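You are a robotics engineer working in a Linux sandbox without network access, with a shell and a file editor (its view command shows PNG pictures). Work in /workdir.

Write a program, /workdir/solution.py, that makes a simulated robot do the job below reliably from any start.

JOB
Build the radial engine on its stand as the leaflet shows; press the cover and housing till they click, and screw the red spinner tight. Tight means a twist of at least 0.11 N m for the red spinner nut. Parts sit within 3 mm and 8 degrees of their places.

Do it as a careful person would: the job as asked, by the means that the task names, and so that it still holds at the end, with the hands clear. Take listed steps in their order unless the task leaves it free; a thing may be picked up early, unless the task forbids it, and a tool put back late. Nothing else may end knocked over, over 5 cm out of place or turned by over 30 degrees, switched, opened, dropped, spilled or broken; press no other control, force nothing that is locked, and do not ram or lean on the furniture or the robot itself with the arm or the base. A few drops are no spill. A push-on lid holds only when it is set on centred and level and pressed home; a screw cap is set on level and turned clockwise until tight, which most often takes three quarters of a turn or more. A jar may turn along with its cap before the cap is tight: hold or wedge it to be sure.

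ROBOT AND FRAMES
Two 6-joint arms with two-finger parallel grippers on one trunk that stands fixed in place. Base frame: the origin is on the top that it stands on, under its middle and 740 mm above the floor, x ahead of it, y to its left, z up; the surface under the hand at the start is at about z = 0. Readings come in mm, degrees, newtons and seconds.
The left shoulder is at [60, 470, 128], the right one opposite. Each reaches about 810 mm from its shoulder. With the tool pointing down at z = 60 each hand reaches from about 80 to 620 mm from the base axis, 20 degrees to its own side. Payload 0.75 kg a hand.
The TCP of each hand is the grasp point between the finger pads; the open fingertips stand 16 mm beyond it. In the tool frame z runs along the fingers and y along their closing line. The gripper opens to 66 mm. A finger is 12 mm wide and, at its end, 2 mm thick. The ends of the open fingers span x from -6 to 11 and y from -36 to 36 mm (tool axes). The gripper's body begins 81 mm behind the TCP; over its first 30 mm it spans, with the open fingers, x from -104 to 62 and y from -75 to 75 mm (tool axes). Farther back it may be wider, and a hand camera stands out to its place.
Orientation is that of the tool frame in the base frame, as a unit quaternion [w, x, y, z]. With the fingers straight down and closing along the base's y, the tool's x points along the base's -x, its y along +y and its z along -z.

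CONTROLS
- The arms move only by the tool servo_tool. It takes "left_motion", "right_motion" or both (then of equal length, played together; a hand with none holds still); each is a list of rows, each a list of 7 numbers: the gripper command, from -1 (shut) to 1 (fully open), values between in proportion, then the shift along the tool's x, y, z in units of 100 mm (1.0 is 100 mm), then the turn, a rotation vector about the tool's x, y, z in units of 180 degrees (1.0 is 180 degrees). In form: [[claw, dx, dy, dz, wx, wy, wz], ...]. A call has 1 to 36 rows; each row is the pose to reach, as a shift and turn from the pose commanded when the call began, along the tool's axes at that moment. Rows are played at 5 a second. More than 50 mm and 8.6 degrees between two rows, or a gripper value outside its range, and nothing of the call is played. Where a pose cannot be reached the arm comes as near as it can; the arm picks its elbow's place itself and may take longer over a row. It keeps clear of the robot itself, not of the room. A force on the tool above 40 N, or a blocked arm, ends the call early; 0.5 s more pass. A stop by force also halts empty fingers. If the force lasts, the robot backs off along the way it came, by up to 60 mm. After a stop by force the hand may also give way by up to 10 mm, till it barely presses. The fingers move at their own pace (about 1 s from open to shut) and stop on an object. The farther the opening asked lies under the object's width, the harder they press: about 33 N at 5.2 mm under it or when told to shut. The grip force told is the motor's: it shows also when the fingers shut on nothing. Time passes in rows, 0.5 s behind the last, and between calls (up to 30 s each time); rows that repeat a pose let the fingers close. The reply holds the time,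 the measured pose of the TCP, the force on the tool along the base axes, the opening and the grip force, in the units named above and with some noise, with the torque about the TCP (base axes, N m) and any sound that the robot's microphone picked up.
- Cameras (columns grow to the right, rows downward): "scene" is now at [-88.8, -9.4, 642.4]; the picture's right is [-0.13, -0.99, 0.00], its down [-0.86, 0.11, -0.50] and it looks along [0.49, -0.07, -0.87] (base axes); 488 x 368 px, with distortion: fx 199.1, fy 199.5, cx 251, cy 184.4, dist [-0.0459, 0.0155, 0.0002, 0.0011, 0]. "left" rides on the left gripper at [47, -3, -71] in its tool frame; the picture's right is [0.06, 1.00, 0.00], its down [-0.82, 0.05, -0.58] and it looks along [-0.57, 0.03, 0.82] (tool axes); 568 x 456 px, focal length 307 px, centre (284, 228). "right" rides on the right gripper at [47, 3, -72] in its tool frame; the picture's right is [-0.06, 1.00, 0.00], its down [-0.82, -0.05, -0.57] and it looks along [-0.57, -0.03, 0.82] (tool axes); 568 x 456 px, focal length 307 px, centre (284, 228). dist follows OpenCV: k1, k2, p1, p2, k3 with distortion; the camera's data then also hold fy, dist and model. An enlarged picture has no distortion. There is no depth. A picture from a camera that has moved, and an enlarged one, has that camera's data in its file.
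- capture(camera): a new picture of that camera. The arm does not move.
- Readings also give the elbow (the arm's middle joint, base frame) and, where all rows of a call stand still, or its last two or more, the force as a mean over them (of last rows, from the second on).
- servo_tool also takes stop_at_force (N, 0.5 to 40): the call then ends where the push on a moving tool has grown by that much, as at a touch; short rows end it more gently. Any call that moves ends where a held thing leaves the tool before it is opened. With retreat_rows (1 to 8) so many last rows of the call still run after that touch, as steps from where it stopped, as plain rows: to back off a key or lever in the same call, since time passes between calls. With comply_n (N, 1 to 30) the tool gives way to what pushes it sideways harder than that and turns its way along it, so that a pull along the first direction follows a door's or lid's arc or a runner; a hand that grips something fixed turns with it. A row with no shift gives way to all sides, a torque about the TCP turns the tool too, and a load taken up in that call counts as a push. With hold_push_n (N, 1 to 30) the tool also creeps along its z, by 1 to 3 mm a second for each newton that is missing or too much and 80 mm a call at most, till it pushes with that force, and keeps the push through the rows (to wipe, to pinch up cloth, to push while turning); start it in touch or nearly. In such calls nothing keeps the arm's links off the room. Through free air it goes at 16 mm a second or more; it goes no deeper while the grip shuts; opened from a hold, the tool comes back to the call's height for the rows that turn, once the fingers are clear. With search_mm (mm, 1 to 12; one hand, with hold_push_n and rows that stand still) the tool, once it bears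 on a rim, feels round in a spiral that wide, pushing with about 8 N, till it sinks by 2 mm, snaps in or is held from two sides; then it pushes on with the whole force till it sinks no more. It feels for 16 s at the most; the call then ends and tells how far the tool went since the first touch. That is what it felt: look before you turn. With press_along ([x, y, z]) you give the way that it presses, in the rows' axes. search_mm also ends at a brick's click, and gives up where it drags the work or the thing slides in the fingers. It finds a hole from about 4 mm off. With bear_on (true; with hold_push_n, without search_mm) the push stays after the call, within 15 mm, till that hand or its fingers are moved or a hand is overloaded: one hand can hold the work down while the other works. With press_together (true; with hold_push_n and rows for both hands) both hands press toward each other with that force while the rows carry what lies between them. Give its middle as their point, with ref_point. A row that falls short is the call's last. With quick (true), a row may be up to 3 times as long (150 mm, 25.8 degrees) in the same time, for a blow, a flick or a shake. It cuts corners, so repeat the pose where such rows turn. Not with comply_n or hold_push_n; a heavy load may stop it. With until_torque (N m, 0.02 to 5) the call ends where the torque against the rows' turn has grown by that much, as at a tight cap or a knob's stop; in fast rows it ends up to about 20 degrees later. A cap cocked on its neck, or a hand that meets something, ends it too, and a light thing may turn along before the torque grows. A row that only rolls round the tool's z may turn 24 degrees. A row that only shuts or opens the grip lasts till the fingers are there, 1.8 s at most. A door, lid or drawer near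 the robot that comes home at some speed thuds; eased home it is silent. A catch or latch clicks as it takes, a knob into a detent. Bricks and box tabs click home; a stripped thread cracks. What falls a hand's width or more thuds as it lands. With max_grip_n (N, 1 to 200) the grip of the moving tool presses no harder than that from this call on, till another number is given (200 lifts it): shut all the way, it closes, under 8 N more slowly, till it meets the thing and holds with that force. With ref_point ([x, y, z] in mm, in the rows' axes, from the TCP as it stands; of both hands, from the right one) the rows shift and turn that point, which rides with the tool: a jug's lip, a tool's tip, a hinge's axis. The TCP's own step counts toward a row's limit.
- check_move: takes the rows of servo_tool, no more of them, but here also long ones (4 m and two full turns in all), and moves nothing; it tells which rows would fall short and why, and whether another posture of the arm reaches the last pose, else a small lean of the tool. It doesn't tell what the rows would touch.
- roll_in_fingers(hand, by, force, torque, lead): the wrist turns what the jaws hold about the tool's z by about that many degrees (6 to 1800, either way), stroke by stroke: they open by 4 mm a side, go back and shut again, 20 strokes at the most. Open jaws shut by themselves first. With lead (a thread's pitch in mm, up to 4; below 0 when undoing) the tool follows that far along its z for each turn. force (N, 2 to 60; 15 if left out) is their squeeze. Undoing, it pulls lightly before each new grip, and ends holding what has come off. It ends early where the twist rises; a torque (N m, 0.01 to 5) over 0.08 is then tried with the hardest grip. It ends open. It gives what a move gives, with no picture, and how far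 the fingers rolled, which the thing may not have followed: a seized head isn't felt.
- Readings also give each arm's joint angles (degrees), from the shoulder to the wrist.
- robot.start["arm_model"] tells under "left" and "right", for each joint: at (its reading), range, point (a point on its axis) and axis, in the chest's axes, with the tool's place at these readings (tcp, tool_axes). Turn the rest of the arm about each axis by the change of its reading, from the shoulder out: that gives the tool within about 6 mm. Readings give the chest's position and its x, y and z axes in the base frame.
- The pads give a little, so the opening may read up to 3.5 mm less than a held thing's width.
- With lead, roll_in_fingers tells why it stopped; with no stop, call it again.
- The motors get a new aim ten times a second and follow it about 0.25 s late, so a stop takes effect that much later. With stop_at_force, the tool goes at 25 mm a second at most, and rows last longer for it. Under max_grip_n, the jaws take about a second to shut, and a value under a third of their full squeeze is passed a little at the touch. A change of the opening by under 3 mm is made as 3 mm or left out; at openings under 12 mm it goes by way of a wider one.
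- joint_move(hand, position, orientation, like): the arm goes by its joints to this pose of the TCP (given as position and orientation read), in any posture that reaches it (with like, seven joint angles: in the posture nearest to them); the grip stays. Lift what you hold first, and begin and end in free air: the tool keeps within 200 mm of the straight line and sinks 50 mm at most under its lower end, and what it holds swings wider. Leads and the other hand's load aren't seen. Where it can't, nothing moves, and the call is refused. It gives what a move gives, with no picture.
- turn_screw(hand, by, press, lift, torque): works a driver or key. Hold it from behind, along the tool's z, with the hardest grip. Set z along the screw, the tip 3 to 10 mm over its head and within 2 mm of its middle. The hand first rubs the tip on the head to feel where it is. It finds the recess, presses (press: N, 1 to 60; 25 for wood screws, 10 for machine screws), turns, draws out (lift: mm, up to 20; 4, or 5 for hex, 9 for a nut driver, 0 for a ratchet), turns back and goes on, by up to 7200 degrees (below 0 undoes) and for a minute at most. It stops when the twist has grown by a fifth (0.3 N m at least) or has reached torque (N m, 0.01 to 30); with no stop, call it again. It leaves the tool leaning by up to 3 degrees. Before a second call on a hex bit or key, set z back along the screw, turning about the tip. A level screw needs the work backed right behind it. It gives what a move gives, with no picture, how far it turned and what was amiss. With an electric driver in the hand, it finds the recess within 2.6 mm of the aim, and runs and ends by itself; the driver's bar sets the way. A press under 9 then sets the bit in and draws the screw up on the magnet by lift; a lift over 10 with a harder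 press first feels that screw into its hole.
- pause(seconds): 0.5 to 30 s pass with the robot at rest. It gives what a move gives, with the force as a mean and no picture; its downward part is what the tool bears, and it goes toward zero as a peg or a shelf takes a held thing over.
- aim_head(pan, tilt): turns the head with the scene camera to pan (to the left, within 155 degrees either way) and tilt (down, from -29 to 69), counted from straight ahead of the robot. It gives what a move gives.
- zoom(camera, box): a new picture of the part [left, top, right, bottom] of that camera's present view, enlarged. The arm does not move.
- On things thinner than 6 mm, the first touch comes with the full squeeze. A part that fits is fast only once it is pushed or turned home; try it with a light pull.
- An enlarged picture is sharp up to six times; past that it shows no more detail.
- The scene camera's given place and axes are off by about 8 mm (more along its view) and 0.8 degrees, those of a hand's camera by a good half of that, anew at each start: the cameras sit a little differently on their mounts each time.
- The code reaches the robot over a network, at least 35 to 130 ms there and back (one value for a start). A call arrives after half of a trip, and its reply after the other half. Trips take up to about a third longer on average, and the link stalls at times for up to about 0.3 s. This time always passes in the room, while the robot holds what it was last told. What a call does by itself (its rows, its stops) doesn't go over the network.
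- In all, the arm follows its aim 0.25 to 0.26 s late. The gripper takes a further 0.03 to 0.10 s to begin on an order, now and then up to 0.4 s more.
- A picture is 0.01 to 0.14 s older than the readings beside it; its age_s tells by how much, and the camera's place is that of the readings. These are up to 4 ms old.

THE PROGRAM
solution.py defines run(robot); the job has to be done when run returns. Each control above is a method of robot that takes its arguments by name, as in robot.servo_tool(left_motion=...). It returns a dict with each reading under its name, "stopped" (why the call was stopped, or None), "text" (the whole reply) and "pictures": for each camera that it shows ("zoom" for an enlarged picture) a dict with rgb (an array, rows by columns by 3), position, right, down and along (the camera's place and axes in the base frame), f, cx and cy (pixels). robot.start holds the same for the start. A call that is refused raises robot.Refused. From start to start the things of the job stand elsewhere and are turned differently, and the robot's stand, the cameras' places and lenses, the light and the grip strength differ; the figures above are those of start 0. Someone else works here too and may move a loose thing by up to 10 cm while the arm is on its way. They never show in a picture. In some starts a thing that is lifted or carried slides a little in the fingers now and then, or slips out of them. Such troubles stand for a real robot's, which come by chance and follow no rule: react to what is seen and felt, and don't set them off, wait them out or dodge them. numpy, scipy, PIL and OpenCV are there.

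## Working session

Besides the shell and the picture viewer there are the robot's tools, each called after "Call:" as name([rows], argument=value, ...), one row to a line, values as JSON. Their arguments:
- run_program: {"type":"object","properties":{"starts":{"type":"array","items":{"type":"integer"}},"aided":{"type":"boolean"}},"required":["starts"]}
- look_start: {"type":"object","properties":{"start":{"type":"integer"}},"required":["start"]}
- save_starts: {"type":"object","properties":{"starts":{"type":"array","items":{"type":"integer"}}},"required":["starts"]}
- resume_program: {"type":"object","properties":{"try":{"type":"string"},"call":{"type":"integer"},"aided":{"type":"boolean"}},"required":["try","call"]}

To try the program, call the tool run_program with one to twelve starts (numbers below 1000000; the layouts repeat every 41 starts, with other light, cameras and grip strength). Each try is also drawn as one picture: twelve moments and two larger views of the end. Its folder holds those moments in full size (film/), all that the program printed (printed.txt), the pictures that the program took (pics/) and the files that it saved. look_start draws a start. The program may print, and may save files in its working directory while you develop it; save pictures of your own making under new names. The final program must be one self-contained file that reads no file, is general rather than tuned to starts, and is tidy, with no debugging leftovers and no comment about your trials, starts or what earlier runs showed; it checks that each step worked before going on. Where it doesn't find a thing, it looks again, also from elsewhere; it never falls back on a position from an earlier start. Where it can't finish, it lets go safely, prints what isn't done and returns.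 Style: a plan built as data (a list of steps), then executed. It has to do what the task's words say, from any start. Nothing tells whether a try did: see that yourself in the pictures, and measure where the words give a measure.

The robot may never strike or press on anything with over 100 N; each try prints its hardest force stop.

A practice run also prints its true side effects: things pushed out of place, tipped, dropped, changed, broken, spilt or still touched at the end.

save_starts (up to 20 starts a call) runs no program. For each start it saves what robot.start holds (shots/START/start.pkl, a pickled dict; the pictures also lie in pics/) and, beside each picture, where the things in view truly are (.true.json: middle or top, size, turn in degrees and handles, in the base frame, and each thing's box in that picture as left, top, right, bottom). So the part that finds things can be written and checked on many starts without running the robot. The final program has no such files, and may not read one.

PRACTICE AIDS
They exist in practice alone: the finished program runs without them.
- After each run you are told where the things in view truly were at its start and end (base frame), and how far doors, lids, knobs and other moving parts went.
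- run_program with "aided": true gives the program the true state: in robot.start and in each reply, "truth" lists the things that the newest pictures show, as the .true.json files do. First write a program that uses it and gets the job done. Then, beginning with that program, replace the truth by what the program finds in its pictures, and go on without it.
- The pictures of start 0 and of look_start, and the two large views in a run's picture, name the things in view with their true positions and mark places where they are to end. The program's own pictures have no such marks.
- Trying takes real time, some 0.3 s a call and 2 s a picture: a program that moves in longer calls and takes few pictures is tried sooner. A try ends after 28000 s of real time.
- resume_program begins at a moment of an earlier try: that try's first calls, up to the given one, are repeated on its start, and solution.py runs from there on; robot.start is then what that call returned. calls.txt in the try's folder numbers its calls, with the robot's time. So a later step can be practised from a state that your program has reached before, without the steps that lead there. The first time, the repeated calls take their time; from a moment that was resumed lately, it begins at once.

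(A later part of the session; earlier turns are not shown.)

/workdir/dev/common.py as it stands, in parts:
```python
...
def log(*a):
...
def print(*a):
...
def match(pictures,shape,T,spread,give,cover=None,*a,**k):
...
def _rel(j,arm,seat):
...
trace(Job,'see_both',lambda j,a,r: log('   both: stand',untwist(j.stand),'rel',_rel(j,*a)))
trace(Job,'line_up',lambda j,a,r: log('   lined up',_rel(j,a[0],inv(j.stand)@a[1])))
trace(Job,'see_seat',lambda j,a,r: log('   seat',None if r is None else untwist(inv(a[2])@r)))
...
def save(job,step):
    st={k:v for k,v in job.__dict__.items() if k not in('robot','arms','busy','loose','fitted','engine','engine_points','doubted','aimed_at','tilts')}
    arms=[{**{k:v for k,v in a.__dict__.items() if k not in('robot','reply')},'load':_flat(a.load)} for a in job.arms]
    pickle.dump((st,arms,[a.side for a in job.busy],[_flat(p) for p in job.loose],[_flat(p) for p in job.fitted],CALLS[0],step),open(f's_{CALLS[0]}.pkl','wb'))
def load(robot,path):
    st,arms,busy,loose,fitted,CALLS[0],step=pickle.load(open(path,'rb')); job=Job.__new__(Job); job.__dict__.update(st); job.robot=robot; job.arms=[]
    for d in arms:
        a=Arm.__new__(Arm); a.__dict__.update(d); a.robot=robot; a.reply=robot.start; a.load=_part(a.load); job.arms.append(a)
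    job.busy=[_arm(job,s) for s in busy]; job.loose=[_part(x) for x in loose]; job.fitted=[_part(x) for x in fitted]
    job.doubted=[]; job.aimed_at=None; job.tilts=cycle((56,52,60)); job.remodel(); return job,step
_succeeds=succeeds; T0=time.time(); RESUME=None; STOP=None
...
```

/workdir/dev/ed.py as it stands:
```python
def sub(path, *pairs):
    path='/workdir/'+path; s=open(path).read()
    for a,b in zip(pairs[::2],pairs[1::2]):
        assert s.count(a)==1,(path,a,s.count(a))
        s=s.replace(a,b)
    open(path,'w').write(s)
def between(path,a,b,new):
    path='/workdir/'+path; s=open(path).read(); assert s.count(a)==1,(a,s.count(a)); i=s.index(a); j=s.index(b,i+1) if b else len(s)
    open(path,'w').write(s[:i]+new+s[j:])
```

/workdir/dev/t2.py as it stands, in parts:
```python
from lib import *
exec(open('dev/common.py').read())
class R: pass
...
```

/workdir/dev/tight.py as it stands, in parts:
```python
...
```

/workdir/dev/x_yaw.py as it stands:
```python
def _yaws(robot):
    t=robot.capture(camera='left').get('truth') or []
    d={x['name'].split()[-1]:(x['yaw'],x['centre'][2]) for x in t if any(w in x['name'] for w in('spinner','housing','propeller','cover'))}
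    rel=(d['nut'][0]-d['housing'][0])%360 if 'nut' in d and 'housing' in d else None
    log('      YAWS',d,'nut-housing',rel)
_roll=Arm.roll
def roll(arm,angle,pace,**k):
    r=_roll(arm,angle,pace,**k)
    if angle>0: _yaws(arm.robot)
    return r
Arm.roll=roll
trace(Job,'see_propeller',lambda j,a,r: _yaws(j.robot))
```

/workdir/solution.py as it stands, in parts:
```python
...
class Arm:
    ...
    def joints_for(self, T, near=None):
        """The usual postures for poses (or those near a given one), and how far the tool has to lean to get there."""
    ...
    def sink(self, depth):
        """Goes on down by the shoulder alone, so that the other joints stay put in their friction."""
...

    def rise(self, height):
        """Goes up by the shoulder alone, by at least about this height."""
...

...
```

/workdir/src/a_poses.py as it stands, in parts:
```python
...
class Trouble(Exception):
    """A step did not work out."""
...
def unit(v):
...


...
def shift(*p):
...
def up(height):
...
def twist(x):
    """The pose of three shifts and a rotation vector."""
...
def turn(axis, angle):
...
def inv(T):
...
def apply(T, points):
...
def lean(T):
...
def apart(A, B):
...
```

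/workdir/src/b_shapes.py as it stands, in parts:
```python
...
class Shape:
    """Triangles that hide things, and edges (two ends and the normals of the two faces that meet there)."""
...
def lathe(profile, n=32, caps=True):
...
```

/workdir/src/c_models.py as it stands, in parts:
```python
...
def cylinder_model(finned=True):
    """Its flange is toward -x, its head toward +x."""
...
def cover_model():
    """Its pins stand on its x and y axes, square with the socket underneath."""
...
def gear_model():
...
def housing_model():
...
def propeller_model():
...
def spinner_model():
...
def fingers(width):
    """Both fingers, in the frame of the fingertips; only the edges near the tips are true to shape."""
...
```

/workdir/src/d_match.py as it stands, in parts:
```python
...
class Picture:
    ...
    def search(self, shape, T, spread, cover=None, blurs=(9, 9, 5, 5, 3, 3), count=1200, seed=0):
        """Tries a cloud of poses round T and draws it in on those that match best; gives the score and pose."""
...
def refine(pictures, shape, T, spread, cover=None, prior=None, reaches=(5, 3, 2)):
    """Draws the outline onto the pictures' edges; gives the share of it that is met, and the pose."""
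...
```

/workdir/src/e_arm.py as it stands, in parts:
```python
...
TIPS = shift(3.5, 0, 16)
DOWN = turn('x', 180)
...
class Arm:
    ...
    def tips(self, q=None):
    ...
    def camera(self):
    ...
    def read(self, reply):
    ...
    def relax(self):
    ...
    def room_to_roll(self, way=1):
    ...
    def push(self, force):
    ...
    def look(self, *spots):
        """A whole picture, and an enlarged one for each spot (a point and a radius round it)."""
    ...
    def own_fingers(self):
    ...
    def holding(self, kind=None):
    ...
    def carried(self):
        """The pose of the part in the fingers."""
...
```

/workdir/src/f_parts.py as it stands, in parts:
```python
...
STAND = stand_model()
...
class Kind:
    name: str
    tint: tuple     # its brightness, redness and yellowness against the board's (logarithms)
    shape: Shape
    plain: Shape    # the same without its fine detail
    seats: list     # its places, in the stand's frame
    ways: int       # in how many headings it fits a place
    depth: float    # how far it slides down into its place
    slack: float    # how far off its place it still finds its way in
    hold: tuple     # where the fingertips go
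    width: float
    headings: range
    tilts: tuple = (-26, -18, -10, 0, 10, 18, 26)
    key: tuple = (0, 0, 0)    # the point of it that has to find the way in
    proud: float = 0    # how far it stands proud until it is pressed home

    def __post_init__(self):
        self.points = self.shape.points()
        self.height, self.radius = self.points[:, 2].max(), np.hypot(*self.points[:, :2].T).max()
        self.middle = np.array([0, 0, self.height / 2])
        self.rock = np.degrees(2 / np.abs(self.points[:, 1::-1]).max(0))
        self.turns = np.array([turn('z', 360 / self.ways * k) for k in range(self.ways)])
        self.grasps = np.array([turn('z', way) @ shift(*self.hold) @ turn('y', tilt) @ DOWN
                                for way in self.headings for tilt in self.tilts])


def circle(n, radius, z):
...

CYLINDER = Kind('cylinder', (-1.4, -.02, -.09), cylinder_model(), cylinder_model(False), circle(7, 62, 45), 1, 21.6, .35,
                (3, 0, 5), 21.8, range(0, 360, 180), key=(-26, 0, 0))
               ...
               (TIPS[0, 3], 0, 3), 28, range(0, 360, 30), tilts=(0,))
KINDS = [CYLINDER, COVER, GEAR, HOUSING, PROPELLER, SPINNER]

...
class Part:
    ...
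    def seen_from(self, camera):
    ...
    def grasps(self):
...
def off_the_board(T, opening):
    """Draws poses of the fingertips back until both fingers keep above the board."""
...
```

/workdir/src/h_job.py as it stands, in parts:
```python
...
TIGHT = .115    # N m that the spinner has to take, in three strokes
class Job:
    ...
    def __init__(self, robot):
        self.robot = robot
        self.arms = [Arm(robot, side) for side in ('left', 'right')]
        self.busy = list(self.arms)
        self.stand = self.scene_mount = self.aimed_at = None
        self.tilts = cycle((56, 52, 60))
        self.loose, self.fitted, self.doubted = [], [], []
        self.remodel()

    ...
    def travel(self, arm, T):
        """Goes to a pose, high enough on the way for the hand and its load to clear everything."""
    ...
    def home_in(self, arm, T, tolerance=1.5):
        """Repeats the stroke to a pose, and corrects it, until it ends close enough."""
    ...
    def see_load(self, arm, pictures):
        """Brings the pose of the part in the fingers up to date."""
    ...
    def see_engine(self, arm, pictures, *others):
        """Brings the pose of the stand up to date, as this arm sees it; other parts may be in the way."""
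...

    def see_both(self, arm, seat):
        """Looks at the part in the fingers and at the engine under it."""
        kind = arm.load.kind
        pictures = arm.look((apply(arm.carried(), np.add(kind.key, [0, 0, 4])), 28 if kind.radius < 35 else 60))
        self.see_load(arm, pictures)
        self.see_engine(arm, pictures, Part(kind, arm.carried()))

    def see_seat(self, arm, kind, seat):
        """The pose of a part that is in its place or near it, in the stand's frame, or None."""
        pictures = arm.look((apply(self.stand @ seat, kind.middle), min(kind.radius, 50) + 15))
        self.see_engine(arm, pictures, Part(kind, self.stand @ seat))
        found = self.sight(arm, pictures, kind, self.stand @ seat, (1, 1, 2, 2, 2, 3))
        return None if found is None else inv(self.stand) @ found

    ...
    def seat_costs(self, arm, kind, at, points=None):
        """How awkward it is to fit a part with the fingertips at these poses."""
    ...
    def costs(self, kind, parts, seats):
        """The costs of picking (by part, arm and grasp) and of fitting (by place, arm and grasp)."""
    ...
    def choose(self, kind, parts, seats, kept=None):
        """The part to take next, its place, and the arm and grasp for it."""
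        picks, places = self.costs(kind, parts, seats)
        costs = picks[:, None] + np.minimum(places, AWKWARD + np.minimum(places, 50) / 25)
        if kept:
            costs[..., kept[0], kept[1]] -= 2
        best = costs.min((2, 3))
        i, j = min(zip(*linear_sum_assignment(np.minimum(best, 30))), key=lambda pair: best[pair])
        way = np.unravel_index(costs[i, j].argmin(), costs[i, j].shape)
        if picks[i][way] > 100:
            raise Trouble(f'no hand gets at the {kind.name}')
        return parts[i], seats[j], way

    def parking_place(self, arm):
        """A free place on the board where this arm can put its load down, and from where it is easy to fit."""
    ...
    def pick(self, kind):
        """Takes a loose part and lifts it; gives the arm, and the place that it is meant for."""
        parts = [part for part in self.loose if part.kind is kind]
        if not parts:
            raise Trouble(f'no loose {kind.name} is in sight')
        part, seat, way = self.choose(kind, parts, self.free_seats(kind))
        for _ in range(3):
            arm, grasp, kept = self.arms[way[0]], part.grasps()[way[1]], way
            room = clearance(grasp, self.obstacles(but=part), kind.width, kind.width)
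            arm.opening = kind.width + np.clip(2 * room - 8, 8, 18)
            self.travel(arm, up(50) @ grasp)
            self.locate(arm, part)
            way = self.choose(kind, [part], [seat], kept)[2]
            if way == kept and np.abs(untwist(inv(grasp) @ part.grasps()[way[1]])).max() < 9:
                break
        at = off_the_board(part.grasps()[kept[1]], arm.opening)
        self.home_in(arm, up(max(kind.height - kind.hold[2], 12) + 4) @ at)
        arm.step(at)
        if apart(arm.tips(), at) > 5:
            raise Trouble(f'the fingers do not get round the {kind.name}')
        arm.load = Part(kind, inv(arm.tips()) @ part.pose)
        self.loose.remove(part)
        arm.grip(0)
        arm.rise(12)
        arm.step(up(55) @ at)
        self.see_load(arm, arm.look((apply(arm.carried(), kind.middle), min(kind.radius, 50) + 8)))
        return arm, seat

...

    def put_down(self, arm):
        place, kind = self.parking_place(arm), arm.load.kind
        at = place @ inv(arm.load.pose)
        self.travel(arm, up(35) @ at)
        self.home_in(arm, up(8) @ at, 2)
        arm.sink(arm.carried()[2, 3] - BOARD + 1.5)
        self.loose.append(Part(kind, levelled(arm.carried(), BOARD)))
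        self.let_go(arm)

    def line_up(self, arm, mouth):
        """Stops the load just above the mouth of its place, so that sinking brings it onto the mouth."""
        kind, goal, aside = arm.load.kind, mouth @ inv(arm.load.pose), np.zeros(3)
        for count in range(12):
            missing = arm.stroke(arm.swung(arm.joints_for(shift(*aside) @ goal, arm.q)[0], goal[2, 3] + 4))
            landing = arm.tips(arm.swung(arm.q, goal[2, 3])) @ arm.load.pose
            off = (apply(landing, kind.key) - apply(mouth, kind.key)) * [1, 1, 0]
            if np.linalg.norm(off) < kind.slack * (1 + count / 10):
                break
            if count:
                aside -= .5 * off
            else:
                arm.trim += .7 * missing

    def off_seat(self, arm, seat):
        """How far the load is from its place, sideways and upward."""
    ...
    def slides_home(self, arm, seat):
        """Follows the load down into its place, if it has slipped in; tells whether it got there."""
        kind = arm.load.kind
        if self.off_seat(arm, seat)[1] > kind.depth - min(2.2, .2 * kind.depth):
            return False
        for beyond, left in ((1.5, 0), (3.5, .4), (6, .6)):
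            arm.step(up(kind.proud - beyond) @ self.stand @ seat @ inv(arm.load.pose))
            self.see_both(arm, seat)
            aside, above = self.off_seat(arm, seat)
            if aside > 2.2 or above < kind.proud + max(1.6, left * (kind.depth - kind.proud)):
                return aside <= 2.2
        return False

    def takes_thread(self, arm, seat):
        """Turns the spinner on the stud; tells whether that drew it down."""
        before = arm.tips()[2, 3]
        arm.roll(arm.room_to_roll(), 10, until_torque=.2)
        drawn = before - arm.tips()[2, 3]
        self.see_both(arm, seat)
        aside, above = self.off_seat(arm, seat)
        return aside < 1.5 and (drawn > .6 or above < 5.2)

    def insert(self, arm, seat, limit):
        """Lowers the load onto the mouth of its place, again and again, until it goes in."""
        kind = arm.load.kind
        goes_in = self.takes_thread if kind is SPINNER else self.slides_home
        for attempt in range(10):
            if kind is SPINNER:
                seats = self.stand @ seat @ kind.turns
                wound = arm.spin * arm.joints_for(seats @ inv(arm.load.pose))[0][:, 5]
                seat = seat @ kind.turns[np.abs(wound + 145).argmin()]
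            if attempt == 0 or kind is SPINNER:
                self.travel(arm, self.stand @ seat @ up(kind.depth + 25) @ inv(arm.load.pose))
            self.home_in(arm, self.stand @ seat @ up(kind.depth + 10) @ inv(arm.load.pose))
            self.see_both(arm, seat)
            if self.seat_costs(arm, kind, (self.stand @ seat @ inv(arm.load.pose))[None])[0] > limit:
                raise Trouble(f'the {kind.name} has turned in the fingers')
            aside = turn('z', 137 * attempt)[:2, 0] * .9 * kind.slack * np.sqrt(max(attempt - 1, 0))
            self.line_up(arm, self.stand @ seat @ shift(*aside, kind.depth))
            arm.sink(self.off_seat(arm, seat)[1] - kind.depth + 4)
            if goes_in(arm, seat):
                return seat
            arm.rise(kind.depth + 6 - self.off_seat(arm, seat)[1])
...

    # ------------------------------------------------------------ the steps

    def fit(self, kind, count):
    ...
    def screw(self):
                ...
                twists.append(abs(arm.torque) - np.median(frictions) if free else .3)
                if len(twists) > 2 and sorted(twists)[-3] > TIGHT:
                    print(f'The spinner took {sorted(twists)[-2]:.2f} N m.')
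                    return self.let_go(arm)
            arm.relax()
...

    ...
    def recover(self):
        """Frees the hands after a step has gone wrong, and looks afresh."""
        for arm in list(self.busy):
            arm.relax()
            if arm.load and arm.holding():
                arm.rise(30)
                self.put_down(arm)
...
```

View /workdir/m.png

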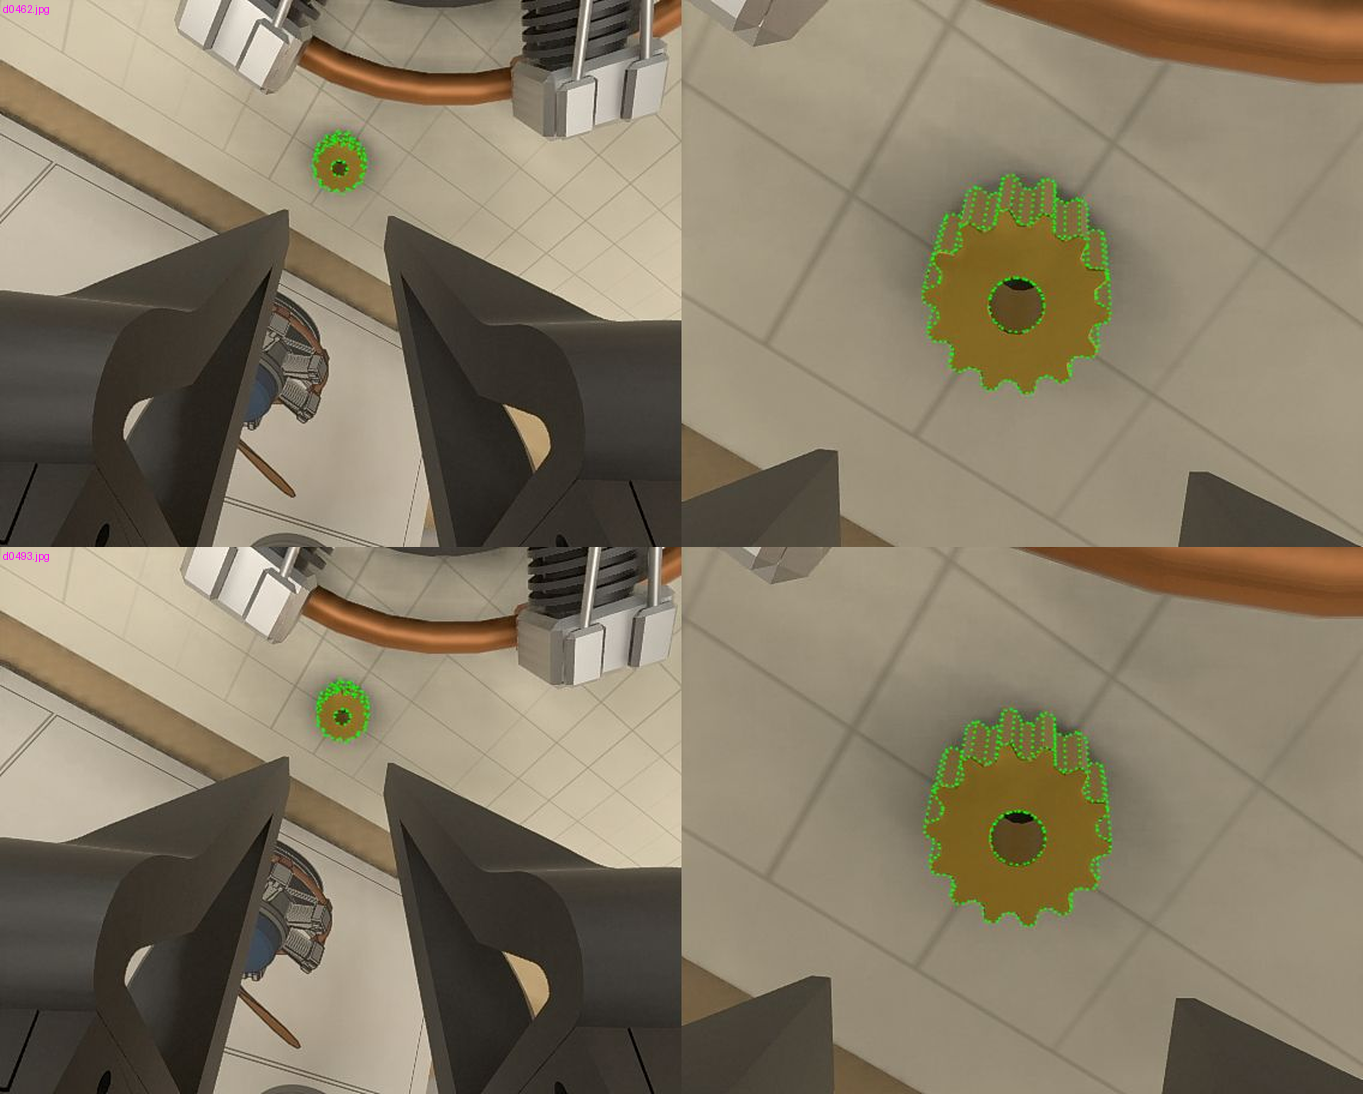

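```bash
cd /workdir && python3 - <<'EOF'
import re,glob,numpy as np
D={}
for f in glob.glob('runs/040*/log.txt')+glob.glob('runs/036*/log.txt'):
    L=open(f).read().split('\n')
    for i,l in enumerate(L):
        if re.search(r'\] +seat \[',l):
            k=re.search(r'see_seat (\w+)',L[i-1])[1]; D.setdefault(k,[]).append([float(x) for x in re.search(r'seat \[(.*)\]',l)[1].split()])
for k,v in D.items(): v=np.array(v); print(k,len(v),np.median(v,0).round(2),v.std(0).round(2))
EOF
python3 - <<'EOF'
exec(open('/workdir/dev/ed.py').read())
sub('src/f_parts.py',
"""    proud: float = 0    # how far it stands proud until it is pressed home
""","""    proud: float = 0    # how far it stands proud until it is pressed home
    mate: Shape = None    # the piece of the engine to aim by, in the stand's frame
""")
between('src/f_parts.py',"CYLINDER = Kind(","KINDS = [","""CYLINDER = Kind('cylinder', tint=(-1.4, -.02, -.09), shape=cylinder_model(), plain=cylinder_model(finned=False),
                seats=circle(7, 62.2, 45), ways=1, depth=21.6, slack=.35, key=(-26, 0, 0), mate=STAND,
                hold=(3, 0, 5), width=21.8, headings=range(0, 360, 180))
COVER = Kind('cover', tint=(-.72, -.05, -.1), shape=cover_model(), plain=cover_model(),
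             seats=[up(67.4)], ways=4, depth=6.6, slack=.7, proud=1.2,
             hold=(0, 0, 14.5), width=22.3, headings=range(45, 360, 90))
GEAR = Kind('gear', tint=(-.8, .25, 1.05), shape=gear_model(), plain=lathe([(9.2, 0), (9.2, 12.6)], 16),
            seats=circle(4, 21.65, 79), ways=24, depth=9.2, slack=.7, mate=COVER.shape.at(COVER.seats[0]),
            hold=(0, 0, 5.5), width=18.9, headings=range(0, 360, 15))
HOUSING = Kind('housing', tint=(-.85, -.3, -.35), shape=housing_model(), plain=housing_model(),
               seats=[up(79.2)], ways=12, depth=3.8, slack=.45, proud=1.2, mate=GEAR.mate,
               hold=(0, 0, 33), width=25.9, headings=range(0, 360, 30))
PROPELLER = Kind('propeller', tint=(-.65, .35, .35), shape=propeller_model(), plain=propeller_model(),
                 seats=[up(120.7) @ turn('z', 90)], ways=2, depth=21, slack=.7,
                 hold=(0, 0, 4), width=26, headings=range(0, 360, 180))
SPINNER = Kind('spinner', tint=(-1.3, .97, .07), shape=spinner_model(), plain=spinner_model(),
               seats=[up(134.7)], ways=12, depth=7, slack=.5,
               hold=(TIPS[0, 3], 0, 3), width=28, headings=range(0, 360, 30), tilts=(0,))
""")
sub('src/h_job.py',
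'''    def see_both(self, arm, seat):
        """Looks at the part in the fingers and at the engine under it."""
        kind = arm.load.kind
        pictures = arm.look((apply(arm.carried(), np.add(kind.key, [0, 0, 4])), 28 if kind.radius < 35 else 60))
        self.see_load(arm, pictures)
        self.see_engine(arm, pictures, Part(kind, arm.carried()))
''','''    def see_both(self, arm, seat):
        """Looks at the load and at the engine under it. Fitted parts have play, so its mate has the last word."""
        kind = arm.load.kind
        pictures = arm.look((apply(arm.carried(), np.add(kind.key, [0, 0, 4])), 28 if kind.radius < 35 else 60))
        self.see_load(arm, pictures)
        self.see_engine(arm, pictures, Part(kind, arm.carried()))
        if kind.mate:
            mate, given, give = Shape(self.engine.tris, kind.mate.edges), inv(arm.camera()) @ self.stand, (2, 2, 2, .5, .5, 3)
            cover = arm.own_fingers() + arm.load.seen_from(arm.mount)
            near = refine(pictures, mate, given, give, cover)
            far = match(pictures, mate, given, (1, 1, 1, .4, .4, 1), give, cover, tries=2)
            self.stand = arm.camera() @ (far if far[0] > near[0] + .05 else near)[1]
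''',
"""        self.stand = self.scene_mount = self.aimed_at = None
""","""        self.stand = self.scene_mount = self.aimed_at = self.chosen = None
""",
"""        self.loose, self.fitted, self.doubted = [], [], []
""","""        self.loose, self.fitted, self.doubted, self.shunned = [], [], [], []
""",
"""        if kept:
            costs[..., kept[0], kept[1]] -= 2
""","""        for a, g in [way for other, way in self.shunned if other is kind]:
            costs[..., a, :] += 1
            costs[..., a, g] += 3
        if kept:
            costs[..., kept[0], kept[1]] -= 2
""",
"""        at = off_the_board(part.grasps()[kept[1]], arm.opening)
""","""        self.chosen = kind, kept
        at = off_the_board(part.grasps()[kept[1]], arm.opening)
""",
"""        if apart(arm.tips(), at) > 5:
""","""        x, y, z = (inv(arm.tips()) @ at)[:3, 3]
        if max(np.hypot(x, y), z) > 5:
""",
"""    def put_down(self, arm):
        place, kind = self.parking_place(arm), arm.load.kind
""",'''    def put_down(self, arm):
        """Sets the load on the board, which rights it if it has turned far in the fingers."""
        held = arm.load.pose
        righting = max(lean(DOWN @ held) - 32, 0) * unit(np.cross(held[:3, 2], [0, 0, -1]))
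        arm.load.pose = twist(np.r_[0, 0, 0, righting]) @ held
        place, kind = self.parking_place(arm), arm.load.kind
''',
"""            if aside > 2.2 or above < kind.proud + max(1.6, left * (kind.depth - kind.proud)):
                return aside <= 2.2
        return False
""","""            caught = above > kind.proud + .75 * (kind.depth - kind.proud)
            if caught or aside > 2.2 or lean(inv(self.stand) @ arm.carried()) > 8:
                return False
            if above < kind.proud + max(1.6, left * (kind.depth - kind.proud)):
                return True
        return False
""",
"""        before = arm.tips()[2, 3]
        arm.roll(arm.room_to_roll(), 10, until_torque=.2)
        drawn = before - arm.tips()[2, 3]
""","""        arm.push(5)
        before = arm.tips()[2, 3]
        arm.roll(arm.room_to_roll(), 10, hold_push_n=5, until_torque=.2)
        drawn = before - arm.tips()[2, 3]
        arm.relax()
""",
"""            if attempt == 0 or kind is SPINNER:
                self.travel(arm, self.stand @ seat @ up(kind.depth + 25) @ inv(arm.load.pose))
            self.home_in(arm, self.stand @ seat @ up(kind.depth + 10) @ inv(arm.load.pose))
            self.see_both(arm, seat)
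            if self.seat_costs(arm, kind, (self.stand @ seat @ inv(arm.load.pose))[None])[0] > limit:
                raise Trouble(f'the {kind.name} has turned in the fingers')
""","""            if attempt == 0 or kind is SPINNER:
                self.travel(arm, up(kind.depth + 25) @ self.fitting(arm, seat, limit))
            self.home_in(arm, up(kind.depth + 10) @ self.fitting(arm, seat, limit))
            self.see_both(arm, seat)
""",
"""            self.line_up(arm, self.stand @ seat @ shift(*aside, kind.depth))
""","""            self.line_up(arm, self.fitting(arm, seat, limit) @ arm.load.pose @ shift(*aside, kind.depth))
""",
'''    def insert(self, arm, seat, limit):
''','''    def fitting(self, arm, seat, limit):
        """Where the fingertips are when the load is in its place, unless that has become too awkward."""
        at = self.stand @ seat @ inv(arm.load.pose)
        if self.seat_costs(arm, arm.load.kind, at[None])[0] > limit:
            raise Trouble(f'the {arm.load.kind.name} has turned in the fingers')
        return at

    def insert(self, arm, seat, limit):
''',
"""                if len(twists) > 2 and sorted(twists)[-3] > TIGHT:
                    print(f'The spinner took {sorted(twists)[-2]:.2f} N m.')
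""","""                if np.clip(np.array(twists) // TIGHT, 0, 2).sum() >= 3:
                    print(f'The spinner took {sorted(twists)[-2]:.2f} N m.')
""",
"""        for arm in list(self.busy):
            arm.relax()
            if arm.load and arm.holding():
""","""        self.shunned += [self.chosen] if self.chosen else []
        self.chosen = None
        for arm in list(self.busy):
            arm.relax()
            if arm.load and arm.holding():
""",
"""        self.aimed_at = None
        for way in (None, 0, 70):
""","""        self.aimed_at = self.chosen = None
        for way in (None, 0, 70):
""")
sub('dev/common.py',"'doubted','aimed_at','tilts')}","'doubted','aimed_at','tilts','chosen','shunned')}","job.doubted=[]; job.aimed_at=None;","job.doubted=[]; job.shunned=[]; job.aimed_at=job.chosen=None;")
EOF
cd /workdir; python3 dev/tight.py 040 | cut -c1-220
```

```text
cylinder 168 [ 0.35 -0.09 -0.16 -0.11 -0.39 -0.2 ] [0.3  0.24 0.53 0.19 0.25 0.28]
cover 24 [ 0.16 -0.    1.09 -0.14  0.1   0.05] [0.37 0.26 0.2  0.19 0.33 0.22]
gear 97 [ 0.32  0.02  0.86  0.12 -0.18  0.16] [0.57 0.56 0.8  1.05 0.75 1.29]
housing 24 [-0.08 -0.02  1.82 -0.02 -0.08 -0.21] [0.22 0.21 0.23 0.12 0.14 0.83]
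propeller 24 [-0.07  0.47 -0.17 -0.18  0.17  0.02] [0.35 0.41 0.44 0.55 0.34 1.08]
spinner 169 [-0.05 -0.09  0.05  0.13 -0.05  0.02] [0.27 0.3  2.08 0.41 0.32 2.52]
040_start123 fr 0.11 down 0.14 <49.0> STOP <144.0> 
       |9@136 STOP(-0)<141> STOP(0)<141> STOP(0)<140>
040_start124 fr 0.10 down 0.13 <9.0> 0.11 <9.0> 
       |9@138 14(2)<7> 12(2)<358> 8(1)<357> 10(1)<358> 5(1)<357> 4(1)<357> 16(0)<357> 16(0)<357>
040_start125 fr 0.09 down 0.11 <113.0> 0.14 <226.0> 
       |9@137 -6(1)<212> 21(0)<196> 31(-1)<190> 23(-1)<190>
040_start126 fr 0.10 down 0.17 <45.0> 0.24 <116.0> 
       |9@135 11(-1)<115> 23(-2)<115> 26(-2)<114> 22(-3)<115>
040_start127 fr 0.08 down 0.25 <15.0> STOP <276.0> 
       |9@135 16(-3)<276> 17(-4)<275> |9@137 STOP(1)<276>
040_start131 fr 0.09 down 0.12 <42.0> 0.09 <209.0> 
       |9@136 0(0)<187> 2(0)<162> 12(0)<139> 12(-0)<125> STOP(-0)<124>
040_start132 fr 0.10 down 0.07 <311.0> STOP <41.0> 
       |9@138 14(1)<39> 14(0)<39> 14(-0)<39>
040_start137 fr 0.08 down 0.12 <300.0> 0.10 <340.0> 
       |9@136 1(1)<314> 4(1)<289> 2(1)<264> 2(0)<238> 6(0)<213> 4(0)<187> 5(-0)<161> 2(-0)<135> 3(-1)<107> 15(-1)<83> 39(-2)<75> 5(-4)<75> |9@132 STOP(-4)<75>
040_start138 fr 0.11 down 0.12 <331.0> STOP <53.0> 
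       |9@135 16(0)<50> 18(-2)<50> 18(-3)<50>
040_start139 fr 0.10 down 0.08 <98.0> 0.15 <216.0> 
       |9@135 10(-0)<200> 8(-1)<185> 18(-2)<176> 16(-3)<176> 24(-3)<176>
040_start140 fr 0.08 down 0.12 <234.0> 0.14 <46.0> 
       |9@135 3(-0)<22> 6(-0)<357> 18(-1)<333> 38(-2)<324> 54(-3)<324>
040_start142 fr 0.10 down 0.14 <188.0> 0.10 <226.0> 
       |9@135 3(-1)<210> 1(-1)<185> 3(-1)<160> 2(-1)<135> 2(-1)<109> 2(-2)<84> 5(-2)<59> 4(-2)<34> 0(-2)<9> -4(-2)<344> 11(-2)<320> 25(-3)<303> |9@135 21(-2)<303>
```

```bash
cd /workdir && python3 - <<'EOF'
exec(open('/workdir/dev/ed.py').read())
sub('src/f_parts.py',"circle(7, 62.2, 45)","circle(7, 62.3, 45)")
between('src/h_job.py',"    def fitting(self, arm, seat, limit):","    # ------------------------------------------------------------ the steps",'''    def insert(self, arm, seat, limit):
        """Lowers the load onto the mouth of its place, again and again, until it goes in."""
        kind = arm.load.kind
        goes_in = self.takes_thread if kind is SPINNER else self.slides_home

        def over_seat(height, aside=(0, 0)):
            if self.seat_costs(arm, kind, (self.stand @ seat @ inv(arm.load.pose))[None])[0] > limit:
                raise Trouble(f'the {kind.name} has turned in the fingers')
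            return self.stand @ seat @ shift(*aside, kind.depth + height) @ inv(arm.load.pose)

        for attempt in range(10):
            if kind is SPINNER:
                seats = self.stand @ seat @ kind.turns
                wound = arm.spin * arm.joints_for(seats @ inv(arm.load.pose))[0][:, 5]
                seat = seat @ kind.turns[np.abs(wound + 145).argmin()]
            if attempt == 0 or kind is SPINNER:
                self.travel(arm, over_seat(25))
            self.home_in(arm, over_seat(10))
            self.see_both(arm, seat)
            spiral = turn('z', 137 * attempt)[:2, 0] * .9 * kind.slack * np.sqrt(max(attempt - 1, 0))
            self.line_up(arm, over_seat(0, spiral))
            arm.sink(self.off_seat(arm, seat)[1] - kind.depth + 4)
            if goes_in(arm, seat):
                return seat
            arm.rise(kind.depth + 6 - self.off_seat(arm, seat)[1])
        raise Trouble(f'the {kind.name} does not find its way in')

''')
sub('src/h_job.py','''    def line_up(self, arm, mouth):
        """Stops the load just above the mouth of its place, so that sinking brings it onto the mouth."""
        kind, goal, aside = arm.load.kind, mouth @ inv(arm.load.pose), np.zeros(3)
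''','''    def line_up(self, arm, goal):
        """Stops the fingertips just above a pose, so that sinking brings the load onto the mouth of its place."""
        kind, mouth, aside = arm.load.kind, goal @ arm.load.pose, np.zeros(3)
''')
sub('dev/common.py',"_rel(j,a[0],inv(j.stand)@a[1])","_rel(j,a[0],inv(j.stand)@a[1]@a[0].load.pose)")
EOF
./mk.sh dev/x_yaw.py; python3 -c "import ast;ast.parse(open('solution.py').read())"; python3 -m pyflakes solution.py 2>/dev/null | head
```

```text
(no output)
```

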